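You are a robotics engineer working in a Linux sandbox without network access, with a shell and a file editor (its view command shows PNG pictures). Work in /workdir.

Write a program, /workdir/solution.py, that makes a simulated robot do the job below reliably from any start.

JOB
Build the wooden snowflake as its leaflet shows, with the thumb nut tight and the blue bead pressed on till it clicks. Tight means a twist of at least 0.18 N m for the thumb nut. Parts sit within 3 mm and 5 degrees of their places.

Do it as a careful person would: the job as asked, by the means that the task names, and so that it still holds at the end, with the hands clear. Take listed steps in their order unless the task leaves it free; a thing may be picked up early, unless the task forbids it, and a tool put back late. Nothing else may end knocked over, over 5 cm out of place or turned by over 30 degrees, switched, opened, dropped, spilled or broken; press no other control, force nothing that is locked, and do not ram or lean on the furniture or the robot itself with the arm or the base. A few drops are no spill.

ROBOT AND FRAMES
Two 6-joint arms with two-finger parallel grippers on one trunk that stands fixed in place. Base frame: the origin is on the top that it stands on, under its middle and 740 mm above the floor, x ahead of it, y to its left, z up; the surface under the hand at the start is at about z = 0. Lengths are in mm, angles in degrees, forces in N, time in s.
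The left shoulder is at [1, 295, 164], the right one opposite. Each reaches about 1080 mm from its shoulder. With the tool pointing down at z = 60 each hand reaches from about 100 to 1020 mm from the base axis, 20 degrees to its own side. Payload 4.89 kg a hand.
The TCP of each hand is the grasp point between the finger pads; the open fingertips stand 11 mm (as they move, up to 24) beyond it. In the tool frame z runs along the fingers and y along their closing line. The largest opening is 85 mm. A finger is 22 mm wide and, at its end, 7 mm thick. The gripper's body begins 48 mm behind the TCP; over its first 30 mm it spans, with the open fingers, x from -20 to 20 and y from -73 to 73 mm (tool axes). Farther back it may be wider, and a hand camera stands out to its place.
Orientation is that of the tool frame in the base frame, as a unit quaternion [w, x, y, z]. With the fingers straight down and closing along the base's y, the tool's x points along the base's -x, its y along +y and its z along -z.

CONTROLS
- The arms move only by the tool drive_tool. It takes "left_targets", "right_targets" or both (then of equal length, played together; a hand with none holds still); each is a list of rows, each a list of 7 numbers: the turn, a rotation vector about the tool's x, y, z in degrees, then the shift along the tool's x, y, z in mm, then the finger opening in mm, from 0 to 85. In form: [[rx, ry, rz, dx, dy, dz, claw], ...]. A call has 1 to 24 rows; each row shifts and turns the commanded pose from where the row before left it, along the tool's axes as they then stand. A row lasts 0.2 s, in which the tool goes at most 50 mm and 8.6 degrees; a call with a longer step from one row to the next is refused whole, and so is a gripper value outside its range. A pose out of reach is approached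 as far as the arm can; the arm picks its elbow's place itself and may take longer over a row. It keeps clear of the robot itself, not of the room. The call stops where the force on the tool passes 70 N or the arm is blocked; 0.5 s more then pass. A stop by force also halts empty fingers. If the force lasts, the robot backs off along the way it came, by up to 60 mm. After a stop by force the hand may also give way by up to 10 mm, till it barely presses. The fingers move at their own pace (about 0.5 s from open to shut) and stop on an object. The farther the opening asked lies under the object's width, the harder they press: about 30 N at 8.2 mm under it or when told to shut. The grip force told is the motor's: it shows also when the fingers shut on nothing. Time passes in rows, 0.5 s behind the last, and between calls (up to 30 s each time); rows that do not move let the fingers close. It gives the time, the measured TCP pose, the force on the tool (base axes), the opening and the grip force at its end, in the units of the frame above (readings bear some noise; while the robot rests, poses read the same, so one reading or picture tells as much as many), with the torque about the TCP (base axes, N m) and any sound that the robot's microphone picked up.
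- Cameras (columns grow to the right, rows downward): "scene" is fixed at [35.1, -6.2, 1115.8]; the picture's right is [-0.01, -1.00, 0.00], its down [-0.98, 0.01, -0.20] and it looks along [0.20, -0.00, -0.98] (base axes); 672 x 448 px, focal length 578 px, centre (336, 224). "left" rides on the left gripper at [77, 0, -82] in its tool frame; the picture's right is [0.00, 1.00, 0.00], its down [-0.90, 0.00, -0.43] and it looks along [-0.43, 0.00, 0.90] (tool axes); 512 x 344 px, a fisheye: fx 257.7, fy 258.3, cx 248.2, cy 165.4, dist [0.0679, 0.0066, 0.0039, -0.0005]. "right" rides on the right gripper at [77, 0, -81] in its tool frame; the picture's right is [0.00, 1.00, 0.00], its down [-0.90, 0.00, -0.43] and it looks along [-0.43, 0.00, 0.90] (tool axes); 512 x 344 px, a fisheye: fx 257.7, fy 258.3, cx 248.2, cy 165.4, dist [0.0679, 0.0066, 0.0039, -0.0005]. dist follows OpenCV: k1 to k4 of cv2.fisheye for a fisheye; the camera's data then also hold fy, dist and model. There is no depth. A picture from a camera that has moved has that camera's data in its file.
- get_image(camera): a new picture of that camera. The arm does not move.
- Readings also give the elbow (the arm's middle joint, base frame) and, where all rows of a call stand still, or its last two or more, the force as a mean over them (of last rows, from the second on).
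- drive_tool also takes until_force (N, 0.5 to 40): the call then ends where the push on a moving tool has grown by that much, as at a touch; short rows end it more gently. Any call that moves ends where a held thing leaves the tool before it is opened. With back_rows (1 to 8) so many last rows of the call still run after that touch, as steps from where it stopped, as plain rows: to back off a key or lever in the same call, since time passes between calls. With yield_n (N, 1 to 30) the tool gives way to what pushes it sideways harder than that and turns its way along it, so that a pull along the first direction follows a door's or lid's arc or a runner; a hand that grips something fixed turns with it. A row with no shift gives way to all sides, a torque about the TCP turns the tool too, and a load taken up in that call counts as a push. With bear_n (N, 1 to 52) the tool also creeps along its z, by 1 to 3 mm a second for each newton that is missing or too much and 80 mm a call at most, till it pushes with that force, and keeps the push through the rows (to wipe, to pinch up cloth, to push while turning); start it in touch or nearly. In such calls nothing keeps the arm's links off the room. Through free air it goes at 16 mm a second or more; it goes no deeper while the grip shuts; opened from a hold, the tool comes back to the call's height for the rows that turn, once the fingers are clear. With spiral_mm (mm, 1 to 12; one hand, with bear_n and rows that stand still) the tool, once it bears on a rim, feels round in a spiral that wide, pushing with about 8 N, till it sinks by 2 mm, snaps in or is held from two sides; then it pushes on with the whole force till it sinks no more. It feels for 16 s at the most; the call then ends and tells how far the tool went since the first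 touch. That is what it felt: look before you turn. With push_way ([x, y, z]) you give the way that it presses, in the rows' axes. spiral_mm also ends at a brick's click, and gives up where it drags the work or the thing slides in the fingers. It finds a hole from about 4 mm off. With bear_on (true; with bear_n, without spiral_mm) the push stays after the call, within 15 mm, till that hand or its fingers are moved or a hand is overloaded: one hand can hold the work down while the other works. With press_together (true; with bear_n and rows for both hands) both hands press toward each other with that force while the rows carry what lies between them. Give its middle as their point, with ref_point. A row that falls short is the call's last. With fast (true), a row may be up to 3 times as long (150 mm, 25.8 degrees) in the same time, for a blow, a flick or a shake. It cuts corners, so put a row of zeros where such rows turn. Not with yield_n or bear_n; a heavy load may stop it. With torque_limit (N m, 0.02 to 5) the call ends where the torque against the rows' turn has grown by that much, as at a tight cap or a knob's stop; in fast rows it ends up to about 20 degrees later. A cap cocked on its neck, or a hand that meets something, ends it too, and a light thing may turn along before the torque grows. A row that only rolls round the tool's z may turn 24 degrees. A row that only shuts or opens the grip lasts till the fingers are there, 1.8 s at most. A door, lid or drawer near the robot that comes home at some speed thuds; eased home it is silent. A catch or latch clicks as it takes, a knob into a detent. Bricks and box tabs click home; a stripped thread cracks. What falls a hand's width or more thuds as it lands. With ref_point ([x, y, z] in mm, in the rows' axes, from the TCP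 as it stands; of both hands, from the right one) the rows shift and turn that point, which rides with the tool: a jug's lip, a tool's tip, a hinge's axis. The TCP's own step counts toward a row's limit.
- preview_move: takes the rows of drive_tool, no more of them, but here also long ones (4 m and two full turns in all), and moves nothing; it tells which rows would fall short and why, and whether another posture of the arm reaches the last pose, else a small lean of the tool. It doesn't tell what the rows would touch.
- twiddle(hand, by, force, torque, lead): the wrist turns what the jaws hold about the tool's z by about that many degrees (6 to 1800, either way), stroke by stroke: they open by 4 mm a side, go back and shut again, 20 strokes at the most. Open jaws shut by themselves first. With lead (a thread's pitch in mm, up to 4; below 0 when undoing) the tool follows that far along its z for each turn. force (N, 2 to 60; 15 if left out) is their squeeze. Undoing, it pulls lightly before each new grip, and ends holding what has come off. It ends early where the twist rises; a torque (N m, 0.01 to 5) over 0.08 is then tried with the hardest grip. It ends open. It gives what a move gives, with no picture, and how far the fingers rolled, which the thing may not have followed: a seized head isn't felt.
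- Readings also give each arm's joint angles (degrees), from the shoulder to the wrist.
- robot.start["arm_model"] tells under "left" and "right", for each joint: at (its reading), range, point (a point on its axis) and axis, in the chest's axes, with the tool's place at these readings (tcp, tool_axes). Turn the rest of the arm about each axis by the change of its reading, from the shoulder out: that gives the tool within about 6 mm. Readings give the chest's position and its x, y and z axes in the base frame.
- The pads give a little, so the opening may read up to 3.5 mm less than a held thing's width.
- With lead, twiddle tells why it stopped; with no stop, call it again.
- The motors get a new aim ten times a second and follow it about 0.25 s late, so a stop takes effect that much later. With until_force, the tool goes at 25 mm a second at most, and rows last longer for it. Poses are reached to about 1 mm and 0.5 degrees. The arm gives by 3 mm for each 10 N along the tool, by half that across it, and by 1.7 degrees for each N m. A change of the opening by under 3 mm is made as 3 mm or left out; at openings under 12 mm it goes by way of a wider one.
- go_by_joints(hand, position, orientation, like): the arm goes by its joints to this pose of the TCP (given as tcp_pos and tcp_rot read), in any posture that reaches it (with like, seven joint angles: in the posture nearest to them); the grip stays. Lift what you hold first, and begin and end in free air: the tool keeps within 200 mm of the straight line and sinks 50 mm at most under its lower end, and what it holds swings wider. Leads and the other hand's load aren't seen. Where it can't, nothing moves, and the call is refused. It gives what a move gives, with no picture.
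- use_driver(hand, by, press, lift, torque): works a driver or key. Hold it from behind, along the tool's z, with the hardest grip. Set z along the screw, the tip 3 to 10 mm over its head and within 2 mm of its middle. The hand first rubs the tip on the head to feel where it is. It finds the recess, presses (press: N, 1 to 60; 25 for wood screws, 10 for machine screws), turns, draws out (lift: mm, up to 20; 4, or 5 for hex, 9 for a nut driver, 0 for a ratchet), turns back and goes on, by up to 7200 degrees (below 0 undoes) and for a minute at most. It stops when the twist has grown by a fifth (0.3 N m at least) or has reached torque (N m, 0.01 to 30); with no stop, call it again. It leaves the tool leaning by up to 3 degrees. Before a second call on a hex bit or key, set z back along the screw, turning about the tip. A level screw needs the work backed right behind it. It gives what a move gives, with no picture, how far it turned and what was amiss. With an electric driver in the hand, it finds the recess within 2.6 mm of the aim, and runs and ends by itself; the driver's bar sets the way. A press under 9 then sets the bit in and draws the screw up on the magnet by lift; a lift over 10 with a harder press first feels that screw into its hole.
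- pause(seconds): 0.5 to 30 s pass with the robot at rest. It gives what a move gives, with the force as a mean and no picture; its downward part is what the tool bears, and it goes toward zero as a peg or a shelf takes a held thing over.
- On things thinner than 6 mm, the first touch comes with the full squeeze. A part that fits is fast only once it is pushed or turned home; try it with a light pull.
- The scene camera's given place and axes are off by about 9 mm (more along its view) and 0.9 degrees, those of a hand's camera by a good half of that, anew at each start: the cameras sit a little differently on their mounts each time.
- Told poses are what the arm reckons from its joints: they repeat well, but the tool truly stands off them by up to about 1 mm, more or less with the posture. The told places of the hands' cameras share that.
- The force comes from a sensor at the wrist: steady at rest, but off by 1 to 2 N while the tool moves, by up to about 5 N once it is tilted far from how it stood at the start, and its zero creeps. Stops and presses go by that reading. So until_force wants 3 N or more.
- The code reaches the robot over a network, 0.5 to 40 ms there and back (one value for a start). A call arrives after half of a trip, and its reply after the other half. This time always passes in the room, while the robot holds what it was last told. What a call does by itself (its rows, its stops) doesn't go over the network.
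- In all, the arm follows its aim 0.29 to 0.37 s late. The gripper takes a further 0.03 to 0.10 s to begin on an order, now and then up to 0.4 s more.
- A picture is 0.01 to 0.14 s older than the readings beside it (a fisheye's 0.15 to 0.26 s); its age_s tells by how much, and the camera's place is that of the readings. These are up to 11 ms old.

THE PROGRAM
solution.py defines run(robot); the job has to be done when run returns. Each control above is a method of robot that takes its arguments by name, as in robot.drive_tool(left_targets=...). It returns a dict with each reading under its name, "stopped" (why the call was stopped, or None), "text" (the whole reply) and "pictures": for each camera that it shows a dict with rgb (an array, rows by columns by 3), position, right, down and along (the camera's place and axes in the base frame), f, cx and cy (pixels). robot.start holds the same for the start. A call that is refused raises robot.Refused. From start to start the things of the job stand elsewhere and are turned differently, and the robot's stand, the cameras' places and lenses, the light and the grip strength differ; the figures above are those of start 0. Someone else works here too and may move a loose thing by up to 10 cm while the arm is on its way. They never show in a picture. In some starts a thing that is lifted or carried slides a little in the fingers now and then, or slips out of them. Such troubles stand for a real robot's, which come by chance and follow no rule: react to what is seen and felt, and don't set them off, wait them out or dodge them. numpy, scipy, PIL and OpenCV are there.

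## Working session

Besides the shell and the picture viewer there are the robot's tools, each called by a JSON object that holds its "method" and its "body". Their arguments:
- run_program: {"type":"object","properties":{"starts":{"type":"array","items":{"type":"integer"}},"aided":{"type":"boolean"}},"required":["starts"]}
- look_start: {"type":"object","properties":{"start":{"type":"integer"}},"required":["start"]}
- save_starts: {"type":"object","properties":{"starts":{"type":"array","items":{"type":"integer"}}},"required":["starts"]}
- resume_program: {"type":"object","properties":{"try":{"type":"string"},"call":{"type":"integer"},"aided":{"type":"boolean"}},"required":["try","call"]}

Start 0 reads:
t: 0.0
left_tcp_pos: [560.1, 34.5, 339.5]
left_tcp_rot: [0.001, -0.001, 1.0, -0.001]
left_ft_force: [0.0, 0.0, 0.0]
left_moment: [0.0, 0.0, 0.0]
left_gripper_width: 85.1
left_gripper_force: 0.0
left_joint angles: [25.4, 17.1, 0.0, 71.3, 88.4, 90.0, 25.4]
left_elbow: [170.1, 359.9, 569.9]
right_tcp_pos: [334.0, -337.5, 257.6]
right_tcp_rot: [0.0, 0.0, 1.0, 0.0]
right_ft_force: [0.0, 0.0, 0.0]
right_moment: [0.0, 0.0, 0.0]
right_gripper_width: 85.1
right_gripper_force: 0.0
right_joint angles: [-11.2, -34.2, 0.0, 126.6, 92.4, 90.0, -11.2]
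right_elbow: [-173.0, -366.9, 515.1]
chest position: [-0.1, 0.0, 163.9]
chest axes: [[1.0, 0.0004, 0.0], [-0.0004, 1.0, 0.0], [0.0, 0.0, 1.0]]
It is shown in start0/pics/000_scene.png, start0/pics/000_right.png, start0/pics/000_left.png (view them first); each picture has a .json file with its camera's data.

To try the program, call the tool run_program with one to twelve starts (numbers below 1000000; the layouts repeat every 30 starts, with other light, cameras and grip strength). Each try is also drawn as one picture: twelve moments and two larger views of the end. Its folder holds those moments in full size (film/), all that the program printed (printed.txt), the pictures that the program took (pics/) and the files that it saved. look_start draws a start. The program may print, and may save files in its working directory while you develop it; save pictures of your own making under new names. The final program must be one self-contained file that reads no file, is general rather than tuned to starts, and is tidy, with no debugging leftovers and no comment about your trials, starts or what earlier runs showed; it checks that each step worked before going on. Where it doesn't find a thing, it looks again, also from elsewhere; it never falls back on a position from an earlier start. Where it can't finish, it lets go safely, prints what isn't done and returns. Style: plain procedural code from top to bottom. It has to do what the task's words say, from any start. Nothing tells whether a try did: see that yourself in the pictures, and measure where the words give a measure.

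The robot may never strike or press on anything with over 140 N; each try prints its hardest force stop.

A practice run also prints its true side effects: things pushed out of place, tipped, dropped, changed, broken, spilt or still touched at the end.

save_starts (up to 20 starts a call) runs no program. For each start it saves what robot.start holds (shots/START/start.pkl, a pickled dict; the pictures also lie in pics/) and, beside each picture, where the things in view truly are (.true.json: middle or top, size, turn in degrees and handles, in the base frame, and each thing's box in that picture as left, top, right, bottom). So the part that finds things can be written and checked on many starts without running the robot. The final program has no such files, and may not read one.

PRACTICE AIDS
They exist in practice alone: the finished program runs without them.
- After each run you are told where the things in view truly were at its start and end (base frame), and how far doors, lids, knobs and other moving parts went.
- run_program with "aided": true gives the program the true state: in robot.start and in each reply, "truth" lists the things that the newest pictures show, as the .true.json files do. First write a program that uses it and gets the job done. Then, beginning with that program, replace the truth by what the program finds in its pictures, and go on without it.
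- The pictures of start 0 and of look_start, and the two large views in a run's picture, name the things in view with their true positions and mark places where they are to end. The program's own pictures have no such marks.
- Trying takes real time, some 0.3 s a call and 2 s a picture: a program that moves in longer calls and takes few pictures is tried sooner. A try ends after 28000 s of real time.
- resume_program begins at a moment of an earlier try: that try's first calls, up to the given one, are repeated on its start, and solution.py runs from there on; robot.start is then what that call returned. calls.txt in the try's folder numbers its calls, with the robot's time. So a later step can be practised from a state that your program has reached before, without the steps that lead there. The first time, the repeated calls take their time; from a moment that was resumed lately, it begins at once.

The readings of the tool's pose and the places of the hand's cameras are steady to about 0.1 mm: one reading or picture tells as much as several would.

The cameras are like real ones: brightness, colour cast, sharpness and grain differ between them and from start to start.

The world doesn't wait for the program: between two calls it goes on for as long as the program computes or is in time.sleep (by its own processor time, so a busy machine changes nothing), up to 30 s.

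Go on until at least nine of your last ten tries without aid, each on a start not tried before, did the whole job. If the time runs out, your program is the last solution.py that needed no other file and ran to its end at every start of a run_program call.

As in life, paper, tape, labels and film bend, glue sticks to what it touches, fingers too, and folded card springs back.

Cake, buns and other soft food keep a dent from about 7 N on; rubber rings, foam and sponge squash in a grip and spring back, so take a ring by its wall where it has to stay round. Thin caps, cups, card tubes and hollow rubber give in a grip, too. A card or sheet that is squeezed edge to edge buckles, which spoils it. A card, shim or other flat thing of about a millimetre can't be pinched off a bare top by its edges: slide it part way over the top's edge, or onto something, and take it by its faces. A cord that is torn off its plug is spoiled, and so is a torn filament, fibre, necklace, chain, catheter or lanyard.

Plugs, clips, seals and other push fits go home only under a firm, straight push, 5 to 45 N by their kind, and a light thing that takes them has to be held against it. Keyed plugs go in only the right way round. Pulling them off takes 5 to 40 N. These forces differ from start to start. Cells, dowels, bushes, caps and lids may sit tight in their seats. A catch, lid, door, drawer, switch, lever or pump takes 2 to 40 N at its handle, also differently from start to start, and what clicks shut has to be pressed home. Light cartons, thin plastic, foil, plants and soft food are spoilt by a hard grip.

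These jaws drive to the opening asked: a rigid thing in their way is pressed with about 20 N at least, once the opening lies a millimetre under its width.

```bash
cd /workdir; ls -laR . | head -50; cat start0/pics/*.json; nproc; free -g; python3 -V
```

```text
.:
total 16
drwxr-xr-x  4 agent agent 4096 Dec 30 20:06 .
drwxr-xr-x 22 root  root  4096 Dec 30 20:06 ..
drwxr-xr-x  2 agent agent 4096 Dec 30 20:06 pics
drwxr-xr-x  3 agent agent 4096 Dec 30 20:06 start0

./pics:
total 8
drwxr-xr-x 2 agent agent 4096 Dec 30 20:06 .
drwxr-xr-x 4 agent agent 4096 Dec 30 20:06 ..

./start0:
total 12
drwxr-xr-x 3 agent agent 4096 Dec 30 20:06 .
drwxr-xr-x 4 agent agent 4096 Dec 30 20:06 ..
drwxr-xr-x 2 agent agent 4096 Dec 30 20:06 pics

./start0/pics:
total 1012
drwxr-xr-x 2 agent agent   4096 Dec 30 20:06 .
drwxr-xr-x 3 agent agent   4096 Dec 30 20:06 ..
-rw-r--r-- 1 agent agent    268 Jan  1  1970 000_left.json
-rw-r--r-- 1 agent agent 303250 Jan  1  1970 000_left.png
-rw-r--r-- 1 agent agent    268 Jan  1  1970 000_right.json
-rw-r--r-- 1 agent agent 261374 Jan  1  1970 000_right.png
-rw-r--r-- 1 agent agent    195 Jan  1  1970 000_scene.json
-rw-r--r-- 1 agent agent 442746 Jan  1  1970 000_scene.png
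{"position": [482.8, 34.7, 420.9], "right": [-0.0002, 1.0, 0.0009], "down": [0.9027, -0.0002, 0.4303], "along": [0.4303, 0.0009, -0.9027], "f": 257.7, "cx": 248.2, "cy": 165.4, "fy": 258.3, "dist": [0.0679, 0.0066, 0.0039, -0.0005], "model": "fisheye", "age_s": 0.241}{"position": [257.8, -337.5, 338.2], "right": [0.0003, 1.0, 0.0016], "down": [0.9029, -0.001, 0.4299], "along": [0.4299, 0.0013, -0.9029], "f": 257.7, "cx": 248.2, "cy": 165.4, "fy": 258.3, "dist": [0.0679, 0.0066, 0.0039, -0.0005], "model": "fisheye", "age_s": 0.234}{"position": [35.1, -6.2, 1115.8], "right": [-0.0117, -0.9999, 0.0], "down": [-0.9793, 0.0114, -0.2021], "along": [0.2021, -0.0024, -0.9794], "f": 578.4, "cx": 336.0, "cy": 224.0, "age_s": 0.099}2
               total        used        free      shared  buff/cache   available
Mem:               3           0           3           0           0           3
Swap:              0           0           0
Python 3.13.15
```

View /workdir/start0/pics/000_scene.png

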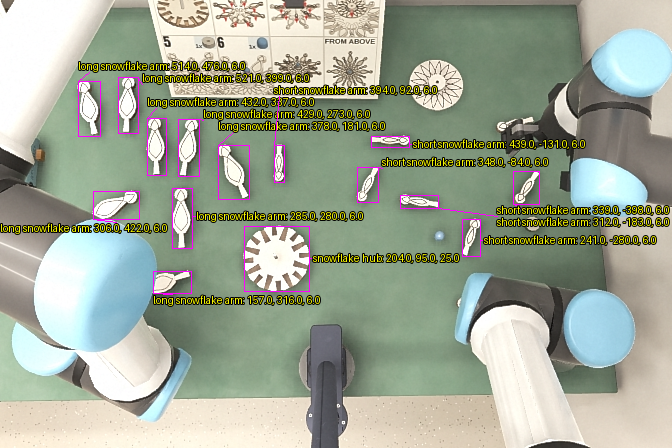

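View /workdir/start0/pics/000_right.png

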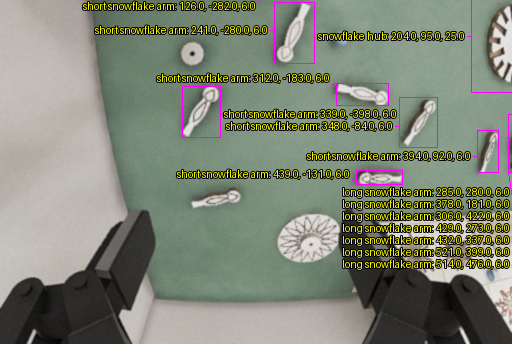

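View /workdir/start0/pics/000_left.png

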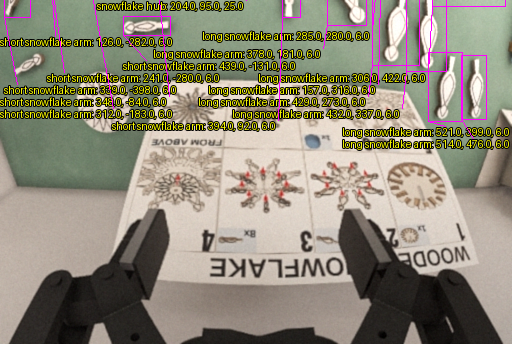

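{"method": "save_starts", "body": {"starts": [0,1,2,3,4,5,6,7,8,9,10,11,12,13,14,15,16,17,18,19]}}

```text
shots/0: start.pkl, pics/000_scene.true.json, pics/000_right.true.json, pics/000_left.true.json
shots/1: start.pkl, pics/000_scene.true.json, pics/000_right.true.json, pics/000_left.true.json
shots/2: start.pkl, pics/000_scene.true.json, pics/000_right.true.json, pics/000_left.true.json
shots/3: start.pkl, pics/000_scene.true.json, pics/000_right.true.json, pics/000_left.true.json
shots/4: start.pkl, pics/000_scene.true.json, pics/000_right.true.json, pics/000_left.true.json
shots/5: start.pkl, pics/000_scene.true.json, pics/000_right.true.json, pics/000_left.true.json
shots/6: start.pkl, pics/000_scene.true.json, pics/000_right.true.json, pics/000_left.true.json
shots/7: start.pkl, pics/000_scene.true.json, pics/000_right.true.json, pics/000_left.true.json
shots/8: start.pkl, pics/000_scene.true.json, pics/000_right.true.json, pics/000_left.true.json
shots/9: start.pkl, pics/000_scene.true.json, pics/000_right.true.json, pics/000_left.true.json
shots/10: start.pkl, pics/000_scene.true.json, pics/000_right.true.json, pics/000_left.true.json
shots/11: start.pkl, pics/000_scene.true.json, pics/000_right.true.json, pics/000_left.true.json
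shots/12: start.pkl, pics/000_scene.true.json, pics/000_right.true.json, pics/000_left.true.json
shots/13: start.pkl, pics/000_scene.true.json, pics/000_right.true.json, pics/000_left.true.json
shots/14: start.pkl, pics/000_scene.true.json, pics/000_right.true.json, pics/000_left.true.json
shots/15: start.pkl, pics/000_scene.true.json, pics/000_right.true.json, pics/000_left.true.json
shots/16: start.pkl, pics/000_scene.true.json, pics/000_right.true.json, pics/000_left.true.json
shots/17: start.pkl, pics/000_scene.true.json, pics/000_right.true.json, pics/000_left.true.json
shots/18: start.pkl, pics/000_scene.true.json, pics/000_right.true.json, pics/000_left.true.json
shots/19: start.pkl, pics/000_scene.true.json, pics/000_right.true.json, pics/000_left.true.json
```

```bash
cd /workdir; ls -R shots | head -40; cat shots/0/pics/*scene*.true.json; python3 -c "
import pickle
d=pickle.load(open('shots/0/start.pkl','rb'))
for k,v in d.items():
    if k!='pictures': print(k, v)
"; pip list 2>/dev/null
```

```text
shots:
0
1
10
11
12
13
14
15
16
17
18
19
2
3
4
5
6
7
8
9

shots/0:
pics
start.pkl

shots/0/pics:
000_left.json
000_left.png
000_left.true.json
000_right.json
000_right.png
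000_right.true.json
000_scene.json
000_scene.png
000_scene.true.json

shots/1:
pics
start.pkl
{"time_s": 0.0, "things": [{"name": "snowflake hub", "centre": [204.0, 95.0, 25.0], "size": [124.0, 124.0, 50.0], "yaw": 72.0, "tilt": 0, "foot_top_z": [0.0, 50.0], "box": [244, 226, 309, 291]}, {"name": "long snowflake arm", "centre": [285.0, 280.0, 6.0], "size": [118.0, 36.0, 12.0], "yaw": 3.0, "tilt": 0, "foot_top_z": [0.0, 12.0], "box": [172, 188, 192, 248]}, {"name": "short snowflake arm", "centre": [126.0, -282.0, 6.0], "size": [75.0, 20.0, 12.0], "yaw": 117.0, "tilt": 0, "foot_top_z": [0.0, 12.0]}, {"name": "long snowflake arm", "centre": [378.0, 181.0, 6.0], "size": [118.0, 36.0, 12.0], "yaw": 25.0, "tilt": 0, "foot_top_z": [0.0, 12.0], "box": [218, 145, 249, 199]}, {"name": "short snowflake arm", "centre": [439.0, -131.0, 6.0], "size": [75.0, 20.0, 12.0], "yaw": -92.0, "tilt": 0, "foot_top_z": [0.0, 12.0], "box": [371, 136, 409, 147]}, {"name": "long snowflake arm", "centre": [306.0, 422.0, 6.0], "size": [118.0, 36.0, 12.0], "yaw": -63.0, "tilt": 0, "foot_top_z": [0.0, 12.0], "box": [93, 191, 139, 219]}, {"name": "short snowflake arm", "centre": [241.0, -280.0, 6.0], "size": [75.0, 20.0, 12.0], "yaw": -22.0, "tilt": 0, "foot_top_z": [0.0, 12.0], "box": [462, 219, 480, 256]}, {"name": "long snowflake arm", "centre": [157.0, 316.0, 6.0], "size": [118.0, 36.0, 12.0], "yaw": 109.0, "tilt": 0, "foot_top_z": [0.0, 12.0], "box": [153, 271, 191, 293]}, {"name": "short snowflake arm", "centre": [339.0, -398.0, 6.0], "size": [75.0, 20.0, 12.0], "yaw": 145.0, "tilt": 0, "foot_top_z": [0.0, 12.0], "box": [513, 171, 539, 204]}, {"name": "long snowflake arm", "centre": [429.0, 273.0, 6.0], "size": [118.0, 36.0, 12.0], "yaw": -7.0, "tilt": 0, "foot_top_z": [0.0, 12.0], "box": [178, 119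, 199, 176]}, {"name": "short snowflake arm", "centre": [348.0, -84.0, 6.0], "size": [75.0, 20.0, 12.0], "yaw": 153.0, "tilt": 0, "foot_top_z": [0.0, 12.0], "box": [357, 167, 378, 202]}, {"name": "long snowflake arm", "centre": [432.0, 337.0, 6.0], "size": [118.0, 36.0, 12.0], "yaw": 5.0, "tilt": 0, "foot_top_z": [0.0, 12.0], "box": [147, 118, 166, 175]}, {"name": "short snowflake arm", "centre": [394.0, 92.0, 6.0], "size": [75.0, 20.0, 12.0], "yaw": 179.0, "tilt": 0, "foot_top_z": [0.0, 12.0], "box": [274, 145, 284, 182]}, {"name": "long snowflake arm", "centre": [521.0, 399.0, 6.0], "size": [118.0, 36.0, 12.0], "yaw": 1.0, "tilt": 0, "foot_top_z": [0.0, 12.0], "box": [118, 77, 138, 133]}, {"name": "short snowflake arm", "centre": [312.0, -183.0, 6.0], "size": [75.0, 20.0, 12.0], "yaw": 80.0, "tilt": 0, "foot_top_z": [0.0, 12.0], "box": [400, 195, 438, 208]}, {"name": "long snowflake arm", "centre": [514.0, 476.0, 6.0], "size": [118.0, 36.0, 12.0], "yaw": 16.0, "tilt": 0, "foot_top_z": [0.0, 12.0], "box": [78, 81, 100, 136]}]}stopped None
text t: 0.0
left_tcp_pos: [560.1, 34.5, 339.5]
left_tcp_rot: [0.001, -0.001, 1.0, -0.001]
left_ft_force: [0.0, 0.0, 0.0]
left_moment: [0.0, 0.0, 0.0]
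left_gripper_width: 85.1
left_gripper_force: 0.0
left_joint angles: [25.4, 17.1, 0.0, 71.3, 88.4, 90.0, 25.4]
left_elbow: [170.1, 359.9, 569.9]
right_tcp_pos: [334.0, -337.5, 257.6]
right_tcp_rot: [0.0, 0.0, 1.0, 0.0]
right_ft_force: [0.0, 0.0, 0.0]
right_moment: [0.0, 0.0, 0.0]
right_gripper_width: 85.1
right_gripper_force: 0.0
right_joint angles: [-11.2, -34.2, 0.0, 126.6, 92.4, 90.0, -11.2]
right_elbow: [-173.0, -366.9, 515.1]
chest position: [-0.1, 0.0, 163.9]
chest axes: [[1.0, 0.0004, 0.0], [-0.0004, 1.0, 0.0], [0.0, 0.0, 1.0]]
t 0.0
left_tcp_pos [560.1, 34.5, 339.5]
left_tcp_rot [0.001, -0.001, 1.0, -0.001]
left_ft_force [0.0, 0.0, 0.0]
left_moment [0.0, 0.0, 0.0]
left_gripper_width 85.1
left_gripper_force 0.0
left_joint angles [25.4, 17.1, 0.0, 71.3, 88.4, 90.0, 25.4]
left_elbow [170.1, 359.9, 569.9]
right_tcp_pos [334.0, -337.5, 257.6]
right_tcp_rot [0.0, 0.0, 1.0, 0.0]
right_ft_force [0.0, 0.0, 0.0]
right_moment [0.0, 0.0, 0.0]
right_gripper_width 85.1
right_gripper_force 0.0
right_joint angles [-11.2, -34.2, 0.0, 126.6, 92.4, 90.0, -11.2]
right_elbow [-173.0, -366.9, 515.1]
chest position [-0.1, 0.0, 163.9]
chest axes [[1.0, 0.0004, 0.0], [-0.0004, 1.0, 0.0], [0.0, 0.0, 1.0]]
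arm_model {'left': {'at': [25.4, 17.11, 0.0, 71.25, 88.45, 89.97, 25.45], 'range': [[-170.0, 170.0], [-95.0, 112.0], [0.0, 0.0], [2.0, 164.0], [-66.0, 273.0], [-170.0, 170.0], [-175.0, 175.0]], 'point': [[60.0, 420.0, 0.0], [0.8, 295.3, 0.0], [0.8, 295.3, 0.0], [169.9, 360.0, 406.2], [523.9, 191.9, 417.4], [469.4, 77.2, 417.4], [559.9, 34.2, 317.6]], 'axis': [[0.0, 0.0, -1.0], [0.429, 0.9033, 0.0], [0.0, 0.0, 0.0], [0.429, 0.9033, 0.0], [-0.429, -0.9033, 0.0], [0.9033, -0.429, 0.0015], [-0.0011, 0.001, 1.0]], 'slides': [False, False, False, False, False, False, False], 'tcp': [560.0, 34.1, 175.5], 'tool_axes': [[-1.0, -0.0007, -0.0011], [-0.0007, 1.0, -0.001], [0.0011, -0.001, -1.0]]}, 'right': {'at': [-11.22, -34.25, 0.0, 126.55, 92.35, 90.01, -11.23], 'range': [[-170.0, 170.0], [-95.0, 112.0], [0.0, 0.0], [2.0, 164.0], [-66.0, 273.0], [-170.0, 170.0], [-175.0, 175.0]], 'point': [[60.0, -420.0, 0.0], [86.8, -284.6, 0.0], [86.8, -284.6, 0.0], [-173.3, -366.6, 351.3], [210.9, -442.8, 335.6], [235.6, -318.2, 335.6], [333.8, -337.7, 235.7]], 'axis': [[0.0, 0.0, 1.0], [0.1945, 0.9809, 0.0], [0.0, 0.0, 0.0], [0.1945, 0.9809, 0.0], [-0.1945, -0.9809, 0.0], [-0.9809, 0.1945, -0.0008], [0.0008, -0.0003, -1.0]], 'slides': [False, False, False, False, False, False, False], 'tcp': [333.9, -337.7, 93.6], 'tool_axes': [[-1.0, -0.0003, -0.0008], [-0.0003, 1.0, -0.0003], [0.0008, -0.0003, -1.0]]}}
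```

```bash
cd /workdir; python3 -c "
import cv2,scipy,numpy,PIL;print(cv2.__version__,scipy.__version__,numpy.__version__,PIL.__version__)
import numpy as np
ims=[cv2.imread(f'shots/{i}/pics/000_scene.png') for i in range(6)]
cv2.imwrite('pics/m0.png',np.vstack([np.hstack(ims[i:i+2]) for i in (0,2,4)]))
ims=[cv2.imread(f'shots/{i}/pics/000_scene.png') for i in range(6,12)]
cv2.imwrite('pics/m1.png',np.vstack([np.hstack(ims[i:i+2]) for i in (0,2,4)]))
im=cv2.imread('shots/0/pics/000_left.png')
cv2.imwrite('pics/l0.png',cv2.resize(cv2.rotate(im,cv2.ROTATE_180),None,fx=2.5,fy=2.5,interpolation=cv2.INTER_CUBIC))
"; python3 - <<'E'
import importlib
for m in ['torch','sklearn','skimage','matplotlib','numba','mujoco']:
    print(m, importlib.util.find_spec(m) is not None)
E
which gcc g++ cc
```

```text
4.12.0 1.16.1 2.3.5 12.3.0Traceback (most recent call last):
  File "<stdin>", line 3, in <module>
AttributeError: module 'importlib' has no attribute 'util'
which: no gcc in (/usr/local/sbin:/usr/local/bin:/usr/sbin:/usr/bin:/sbin:/bin)
which: no g++ in (/usr/local/sbin:/usr/local/bin:/usr/sbin:/usr/bin:/sbin:/bin)
which: no cc in (/usr/local/sbin:/usr/local/bin:/usr/sbin:/usr/bin:/sbin:/bin)
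```

View /workdir/pics/m0.png

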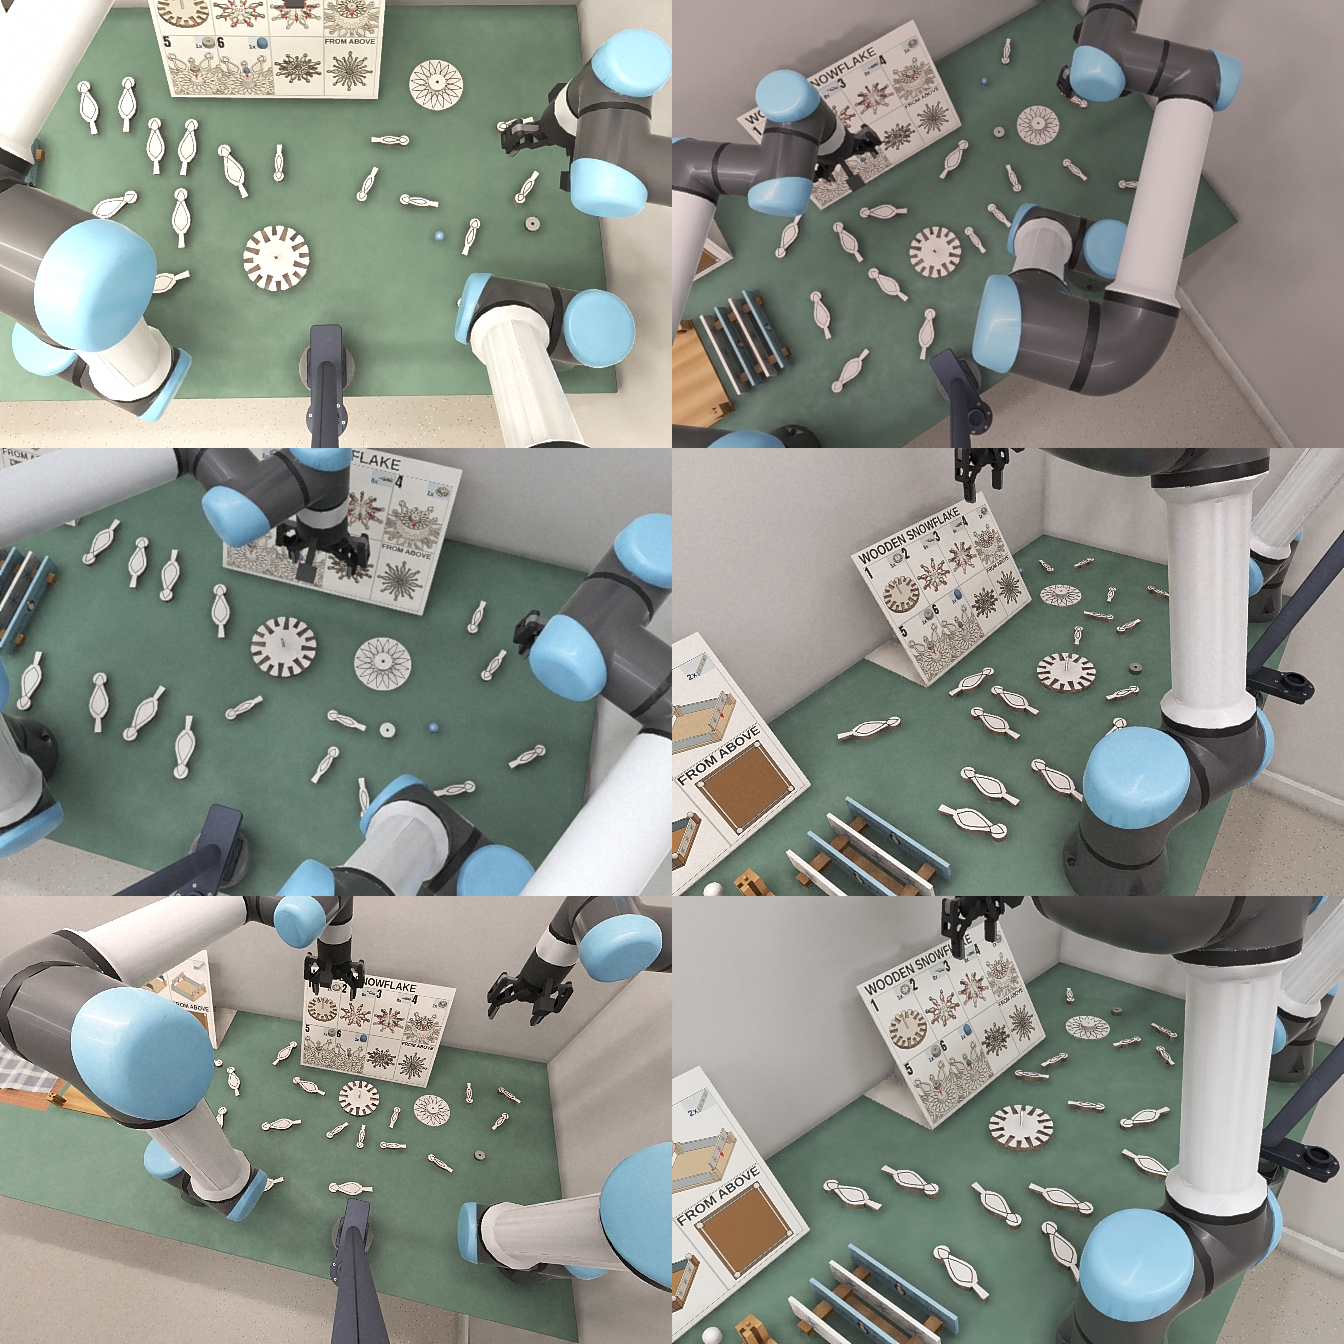

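View /workdir/pics/l0.png

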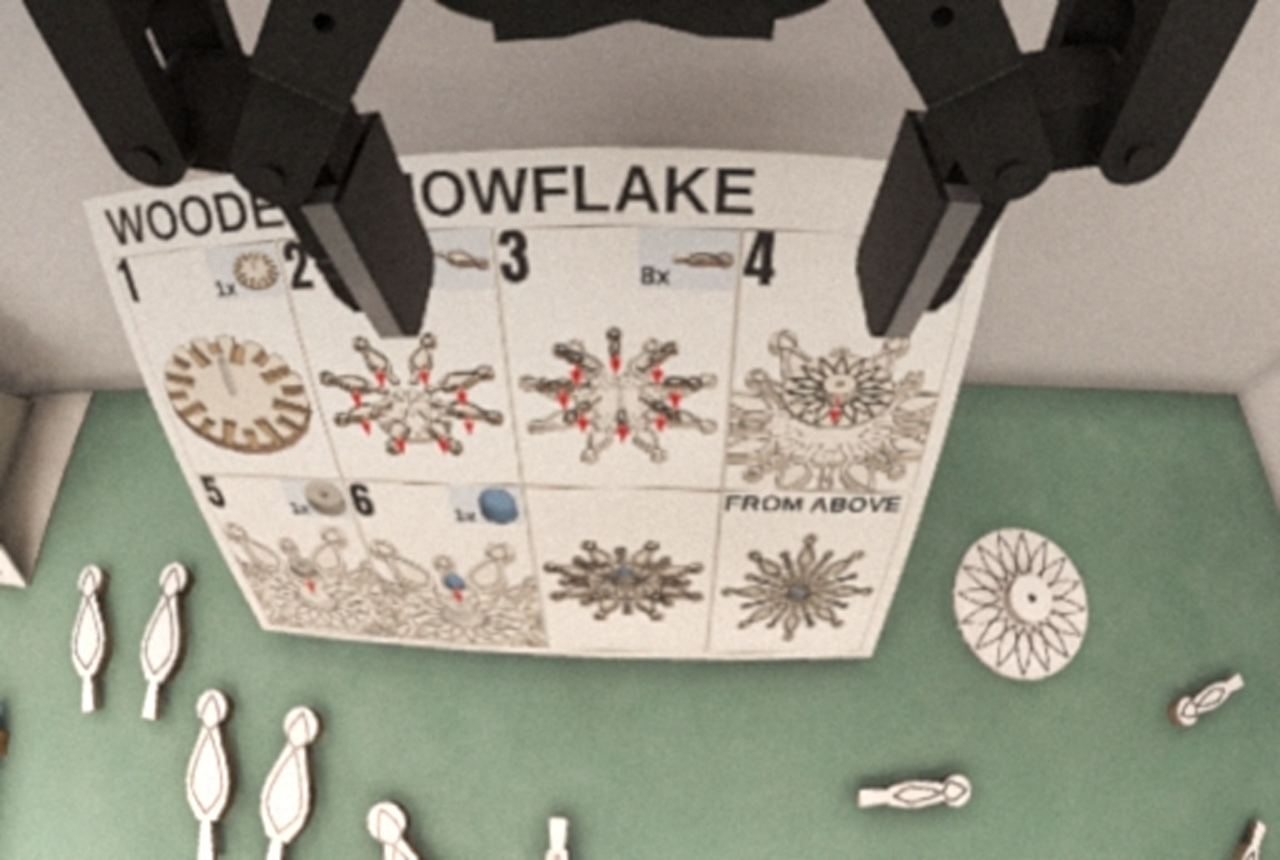

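{"method": "save_starts", "body": {"starts": [20,21,22,23,24,25,26,27,28,29]}}

```text
shots/20: start.pkl, pics/000_scene.true.json, pics/000_right.true.json, pics/000_left.true.json
shots/21: start.pkl, pics/000_scene.true.json, pics/000_right.true.json, pics/000_left.true.json
shots/22: start.pkl, pics/000_scene.true.json, pics/000_right.true.json, pics/000_left.true.json
shots/23: start.pkl, pics/000_scene.true.json, pics/000_right.true.json, pics/000_left.true.json
shots/24: start.pkl, pics/000_scene.true.json, pics/000_right.true.json, pics/000_left.true.json
shots/25: start.pkl, pics/000_scene.true.json, pics/000_right.true.json, pics/000_left.true.json
shots/26: start.pkl, pics/000_scene.true.json, pics/000_right.true.json, pics/000_left.true.json
shots/27: start.pkl, pics/000_scene.true.json, pics/000_right.true.json, pics/000_left.true.json
shots/28: start.pkl, pics/000_scene.true.json, pics/000_right.true.json, pics/000_left.true.json
shots/29: start.pkl, pics/000_scene.true.json, pics/000_right.true.json, pics/000_left.true.json
```

{"method": "look_start", "body": {"start": 2}}

```text
t: 0.0
left_tcp_pos: [472.8, -44.0, 244.2]
left_tcp_rot: [0.0, 0.0, 1.0, 0.0]
left_ft_force: [0.0, 0.0, 0.0]
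left_moment: [0.0, 0.0, 0.0]
left_gripper_width: 85.2
left_gripper_force: 0.0
left_joint angles: [35.9, 16.9, 0.0, 85.5, 102.4, 90.0, 35.9]
left_elbow: [155.9, 341.9, 570.9]
right_tcp_pos: [374.4, -417.4, 318.6]
right_tcp_rot: [0.0, 0.001, 1.0, 0.0]
right_ft_force: [0.0, 0.0, 0.0]
right_moment: [0.0, 0.0, 0.0]
right_gripper_width: 85.2
right_gripper_force: 0.1
right_joint angles: [-24.8, -29.1, 0.0, 115.4, 86.3, 90.0, -24.7]
right_elbow: [-125.1, -327.0, 535.0]
chest position: [0.1, -0.1, 164.1]
chest axes: [[1.0, 0.0004, 0.0], [-0.0004, 1.0, 0.0], [0.0, 0.0, 1.0]]
pictures: runs/003_start2/pics/000_scene.png, runs/003_start2/pics/000_right.png, runs/003_start2/pics/000_left.png
```

View /workdir/runs/003_start2/pics/000_scene.png

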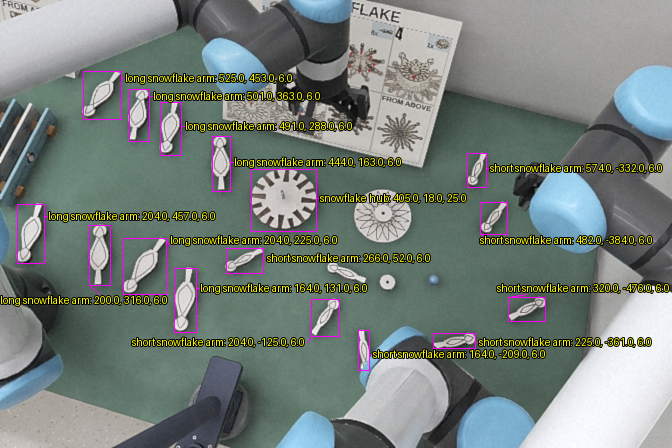

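```bash
cd /workdir; python3 -c "
import cv2
import numpy as np
for k,rng in enumerate([range(6,18),range(18,30)]):
    ims=[cv2.resize(cv2.imread(f'shots/{i}/pics/000_scene.png'),None,fx=.75,fy=.75,interpolation=cv2.INTER_AREA) for i in rng]
    cv2.imwrite(f'pics/m{k+1}.png',np.vstack([np.hstack(ims[i:i+3]) for i in (0,3,6,9)]))
"
```

```text
(no output)
```

View /workdir/pics/m1.png

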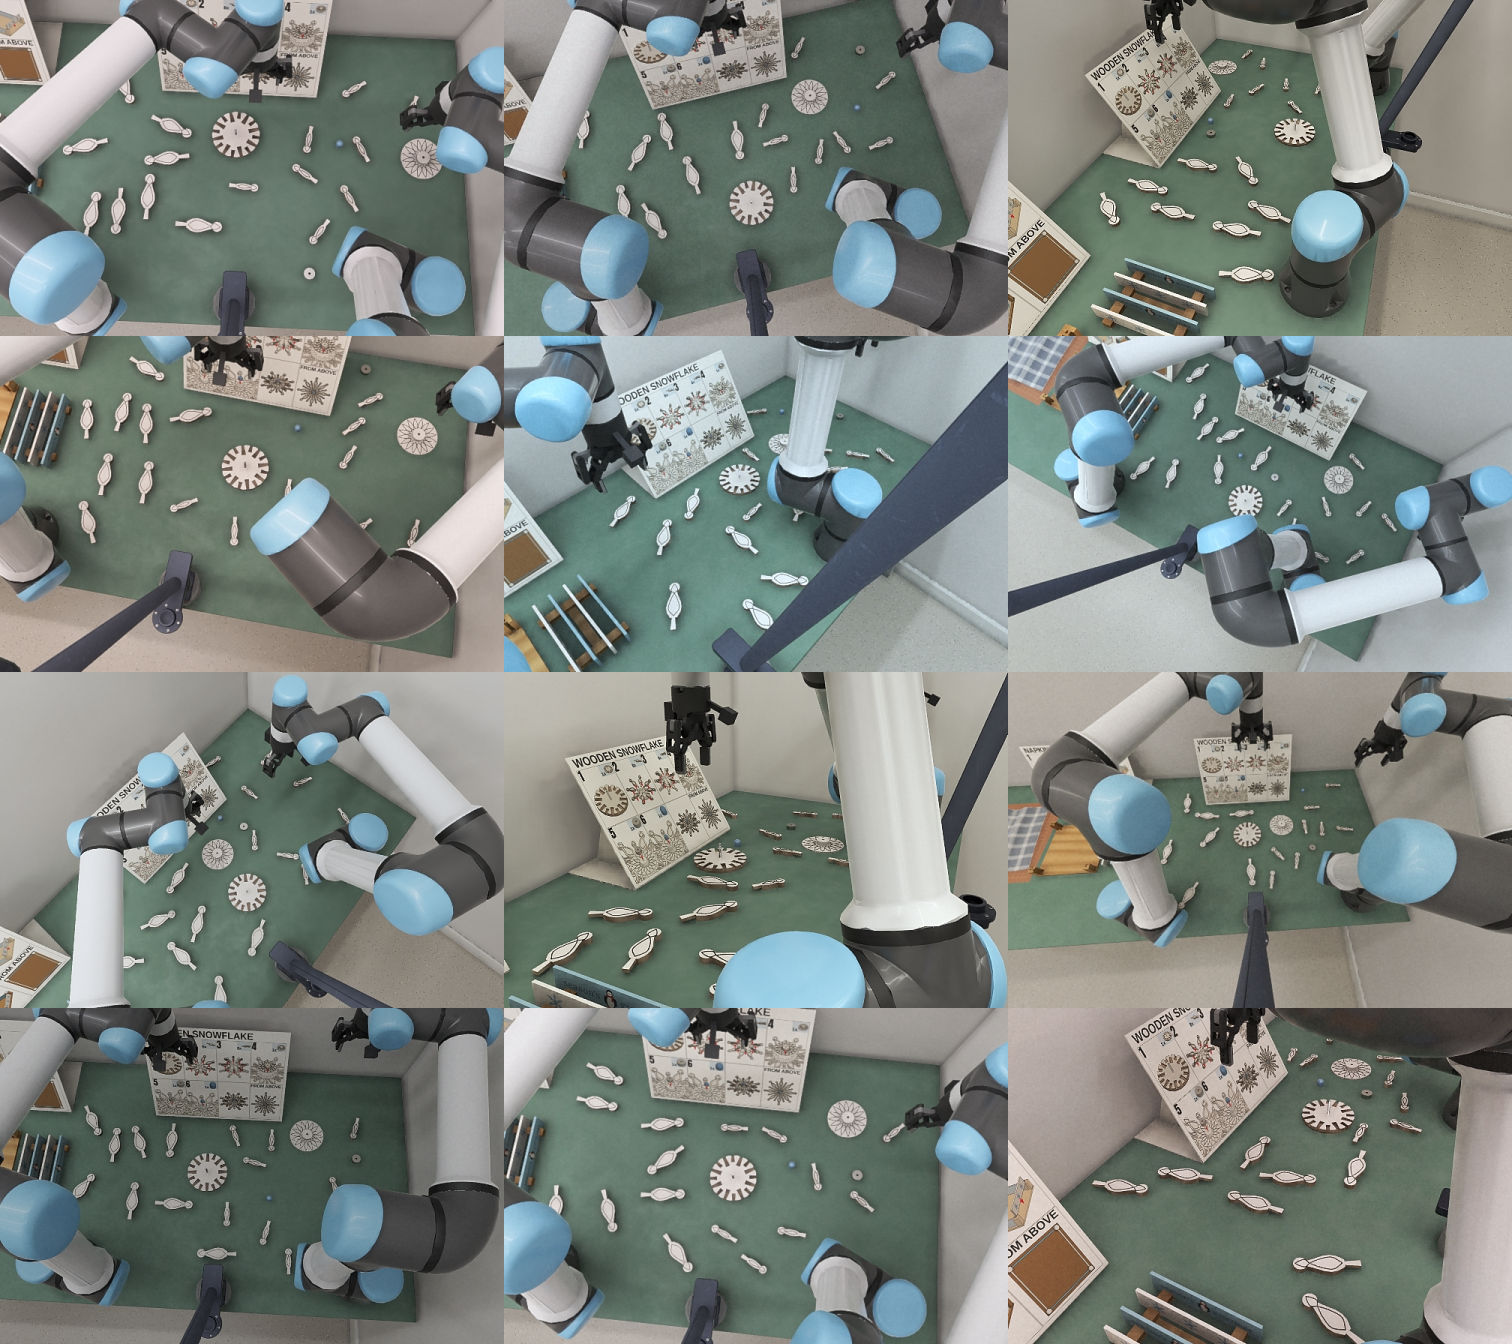

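View /workdir/pics/m2.png

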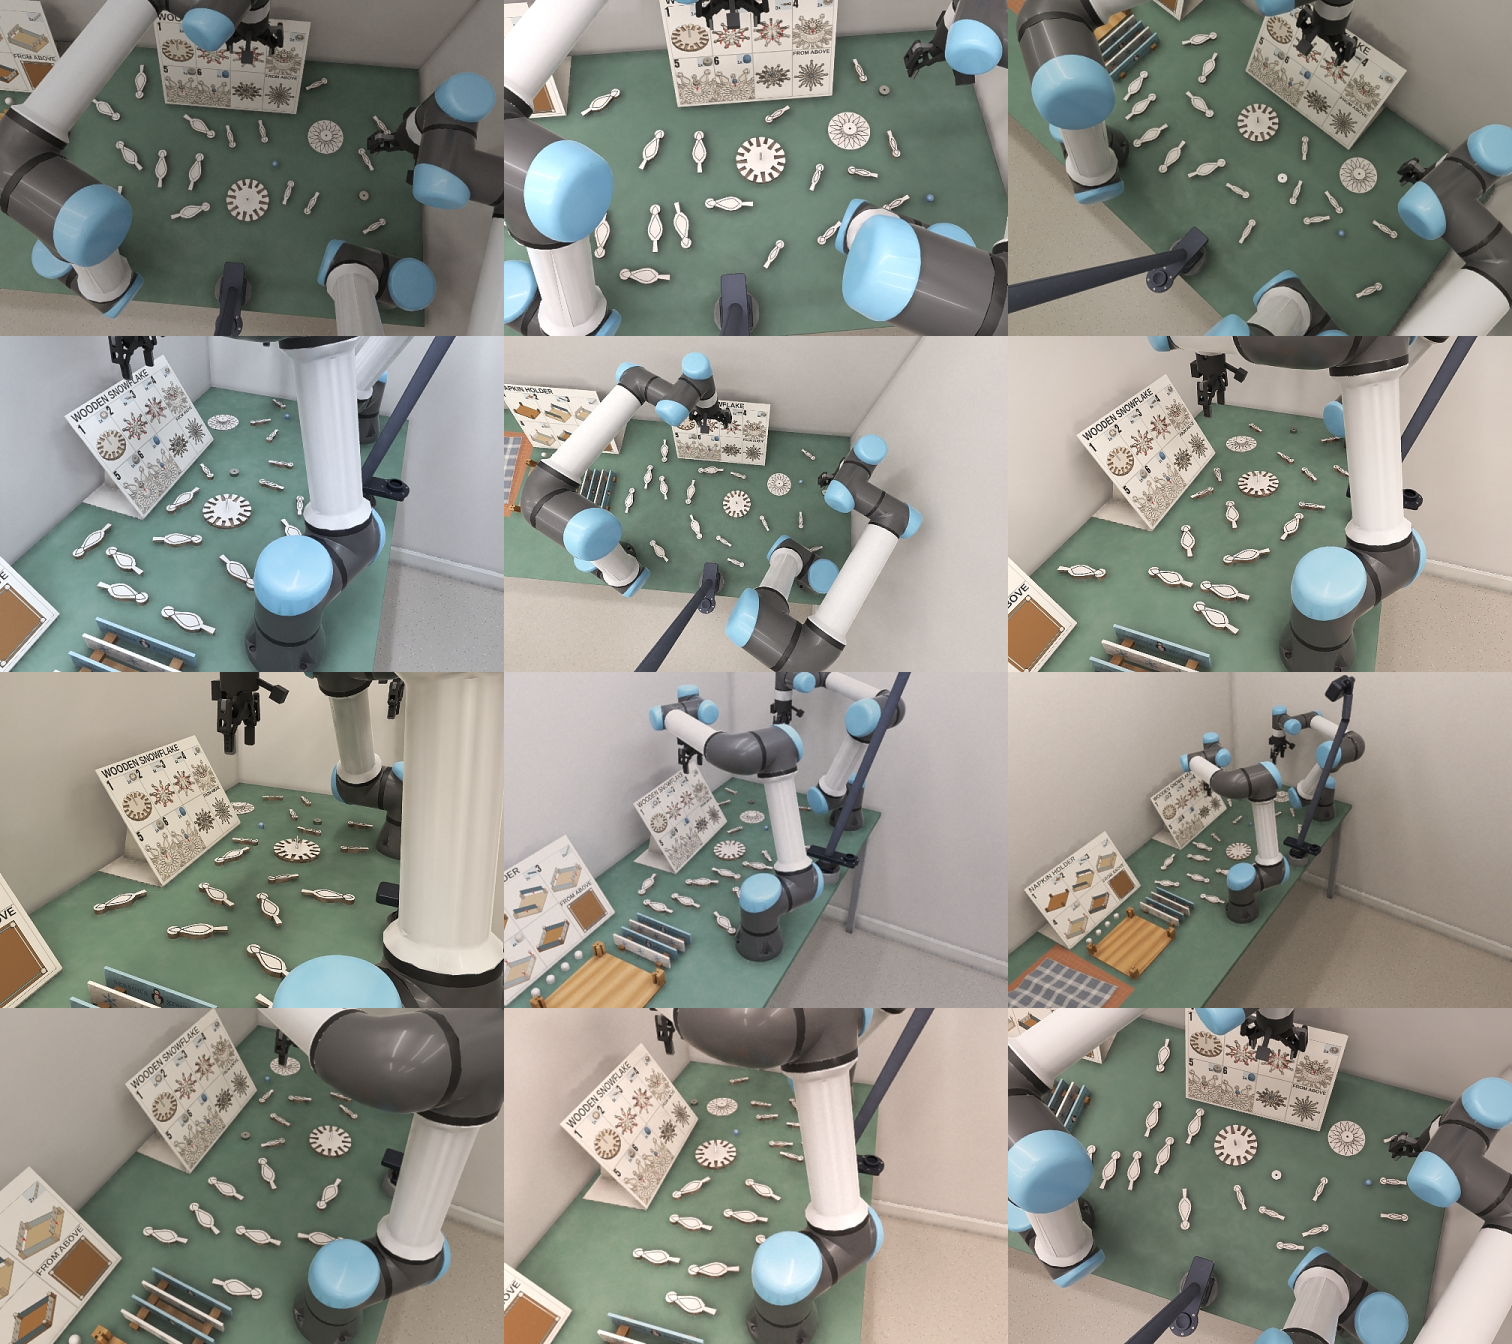

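```bash
mkdir -p /workdir/dev; cd /workdir; cat > dev/base.py <<'E'
import time, pickle
import numpy as np, cv2
from scipy.spatial.transform import Rotation as Rot

def quat_R(q):
    return Rot.from_quat([q[1], q[2], q[3], q[0]]).as_matrix()

def down(yaw, tilt=0.0):
    return Rot.from_euler('z', yaw, degrees=True).as_matrix() @ np.diag([-1., 1., -1.]) @ Rot.from_euler('y', tilt, degrees=True).as_matrix()

S = {}
def pose(h):
    return np.array(S['r'][h+'_tcp_pos'], float), quat_R(S['r'][h+'_tcp_rot'])

def rows_to(p0, R0, p1, R1, claw, step=45., turn=8.):
    rv = Rot.from_matrix(R0.T @ R1).as_rotvec()
    n = max(1, int(np.ceil(max(np.linalg.norm(p1-p0)/step, np.degrees(np.linalg.norm(rv))/turn))))
    rows = []; R = R0
    for i in range(n):
        rows.append([*np.degrees(rv/n), *(R.T @ (p1-p0)/n), claw])
        R = R @ Rot.from_rotvec(rv/n).as_matrix()
    return [[float(v) for v in r] for r in rows]

def go(robot, h, p, R, claw=85, step=45., turn=8., **kw):
    p0, R0 = pose(h)
    rows = rows_to(p0, R0, np.array(p, float), R, claw, step, turn)
    for i in range(0, len(rows), 24):
        t=time.time()
        S['r'] = r = robot.drive_tool(**{h+'_targets': rows[i:i+24]}, **kw)
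        p1, R1 = pose(h)
        print(h, 'go', np.round(p,1), 'err', np.round(p1-p,2), np.round(np.degrees(Rot.from_matrix(R1@R.T).as_rotvec()),2), 'stop', r['stopped'], 't', r['t'], 'F', r[h+'_ft_force'], 'w', r[h+'_gripper_width'], r[h+'_gripper_force'], list(r['pictures']), round(time.time()-t,2))
        if r['stopped']: print(r['text']); break
    return r

def snap(robot, h, name):
    t=time.time()
    r = robot.get_image(camera=h)
    pic = r['pictures'][h]
    d = {k: pic[k] for k in pic}
    d['tcp'] = S['r'].get(h+'_tcp_pos'); d['rot'] = S['r'].get(h+'_tcp_rot'); d['truth']=r.get('truth')
    pickle.dump(d, open(name+'.pkl', 'wb'))
    print('snap', name, round(time.time()-t,2))
    return r
E
cat > dev/e1.py <<'E'
def run(robot):
    S['r'] = robot.start
    print(robot.start.keys())
    r = go(robot, 'left', [450, 34, 250], down(0, 0))
    print(r['text'], r.keys())
    go(robot, 'left', [470, 0, 200], down(0, -15))
    r = snap(robot, 'left', 'leaf0')
    print(r['text'], r.keys(), {k:v for k,v in r['pictures']['left'].items() if k!='rgb'})
    go(robot, 'left', [540, 200, 170], down(0, -20)); snap(robot, 'left', 'leaf1')
    go(robot, 'left', [540, 100, 170], down(0, -20)); snap(robot, 'left', 'leaf2')
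    go(robot, 'left', [540, 0, 170], down(0, -20)); snap(robot, 'left', 'leaf3')
    go(robot, 'left', [510, 160, 90], down(0, -20)); snap(robot, 'left', 'leaf4')
    go(robot, 'left', [510, 0, 90], down(0, -20)); snap(robot, 'left', 'leaf5')
    go(robot, 'left', [230, 95, 120], down(0)); snap(robot, 'left', 'hub0')
    go(robot, 'left', [230, 95, 70], down(0)); snap(robot, 'left', 'hub1')
    go(robot, 'left', [260, 95, 70], down(0)); snap(robot, 'left', 'hub2')
    go(robot, 'left', [300, 95, 35], down(0,20)); snap(robot, 'left', 'hub3')
    go(robot, 'left', [300, 280, 80], down(0)); snap(robot, 'left', 'long0')
    go(robot, 'left', [300, 280, 30], down(0)); snap(robot, 'left', 'long1')
    go(robot, 'left', [300, 280, 30], down(-90)); snap(robot, 'left', 'long2')
    go(robot, 'left', [400, 92, 80], down(-90)); snap(robot, 'left', 'short0')
    go(robot, 'left', [400, 92, 30], down(-90)); snap(robot, 'left', 'short1')
    go(robot, 'left', [400, 92, 30], down(0)); snap(robot, 'left', 'short2')
    go(robot, 'left', [400, 300, 200], down(0))
    go(robot, 'right', [540, -230, 100], down(0)); snap(robot, 'right', 'cover0')
    go(robot, 'right', [540, -230, 50], down(0)); snap(robot, 'right', 'cover1')
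    go(robot, 'right', [300, -380, 80], down(0)); snap(robot, 'right', 'nut0')
    go(robot, 'right', [275, -395, 35], down(0)); snap(robot, 'right', 'nut1')
    go(robot, 'right', [245, -215, 60], down(0)); snap(robot, 'right', 'bead0')
    go(robot, 'right', [245, -215, 35], down(0)); snap(robot, 'right', 'bead1')
E
cat dev/base.py dev/e1.py > solution.py
```

```text
(no output)
```

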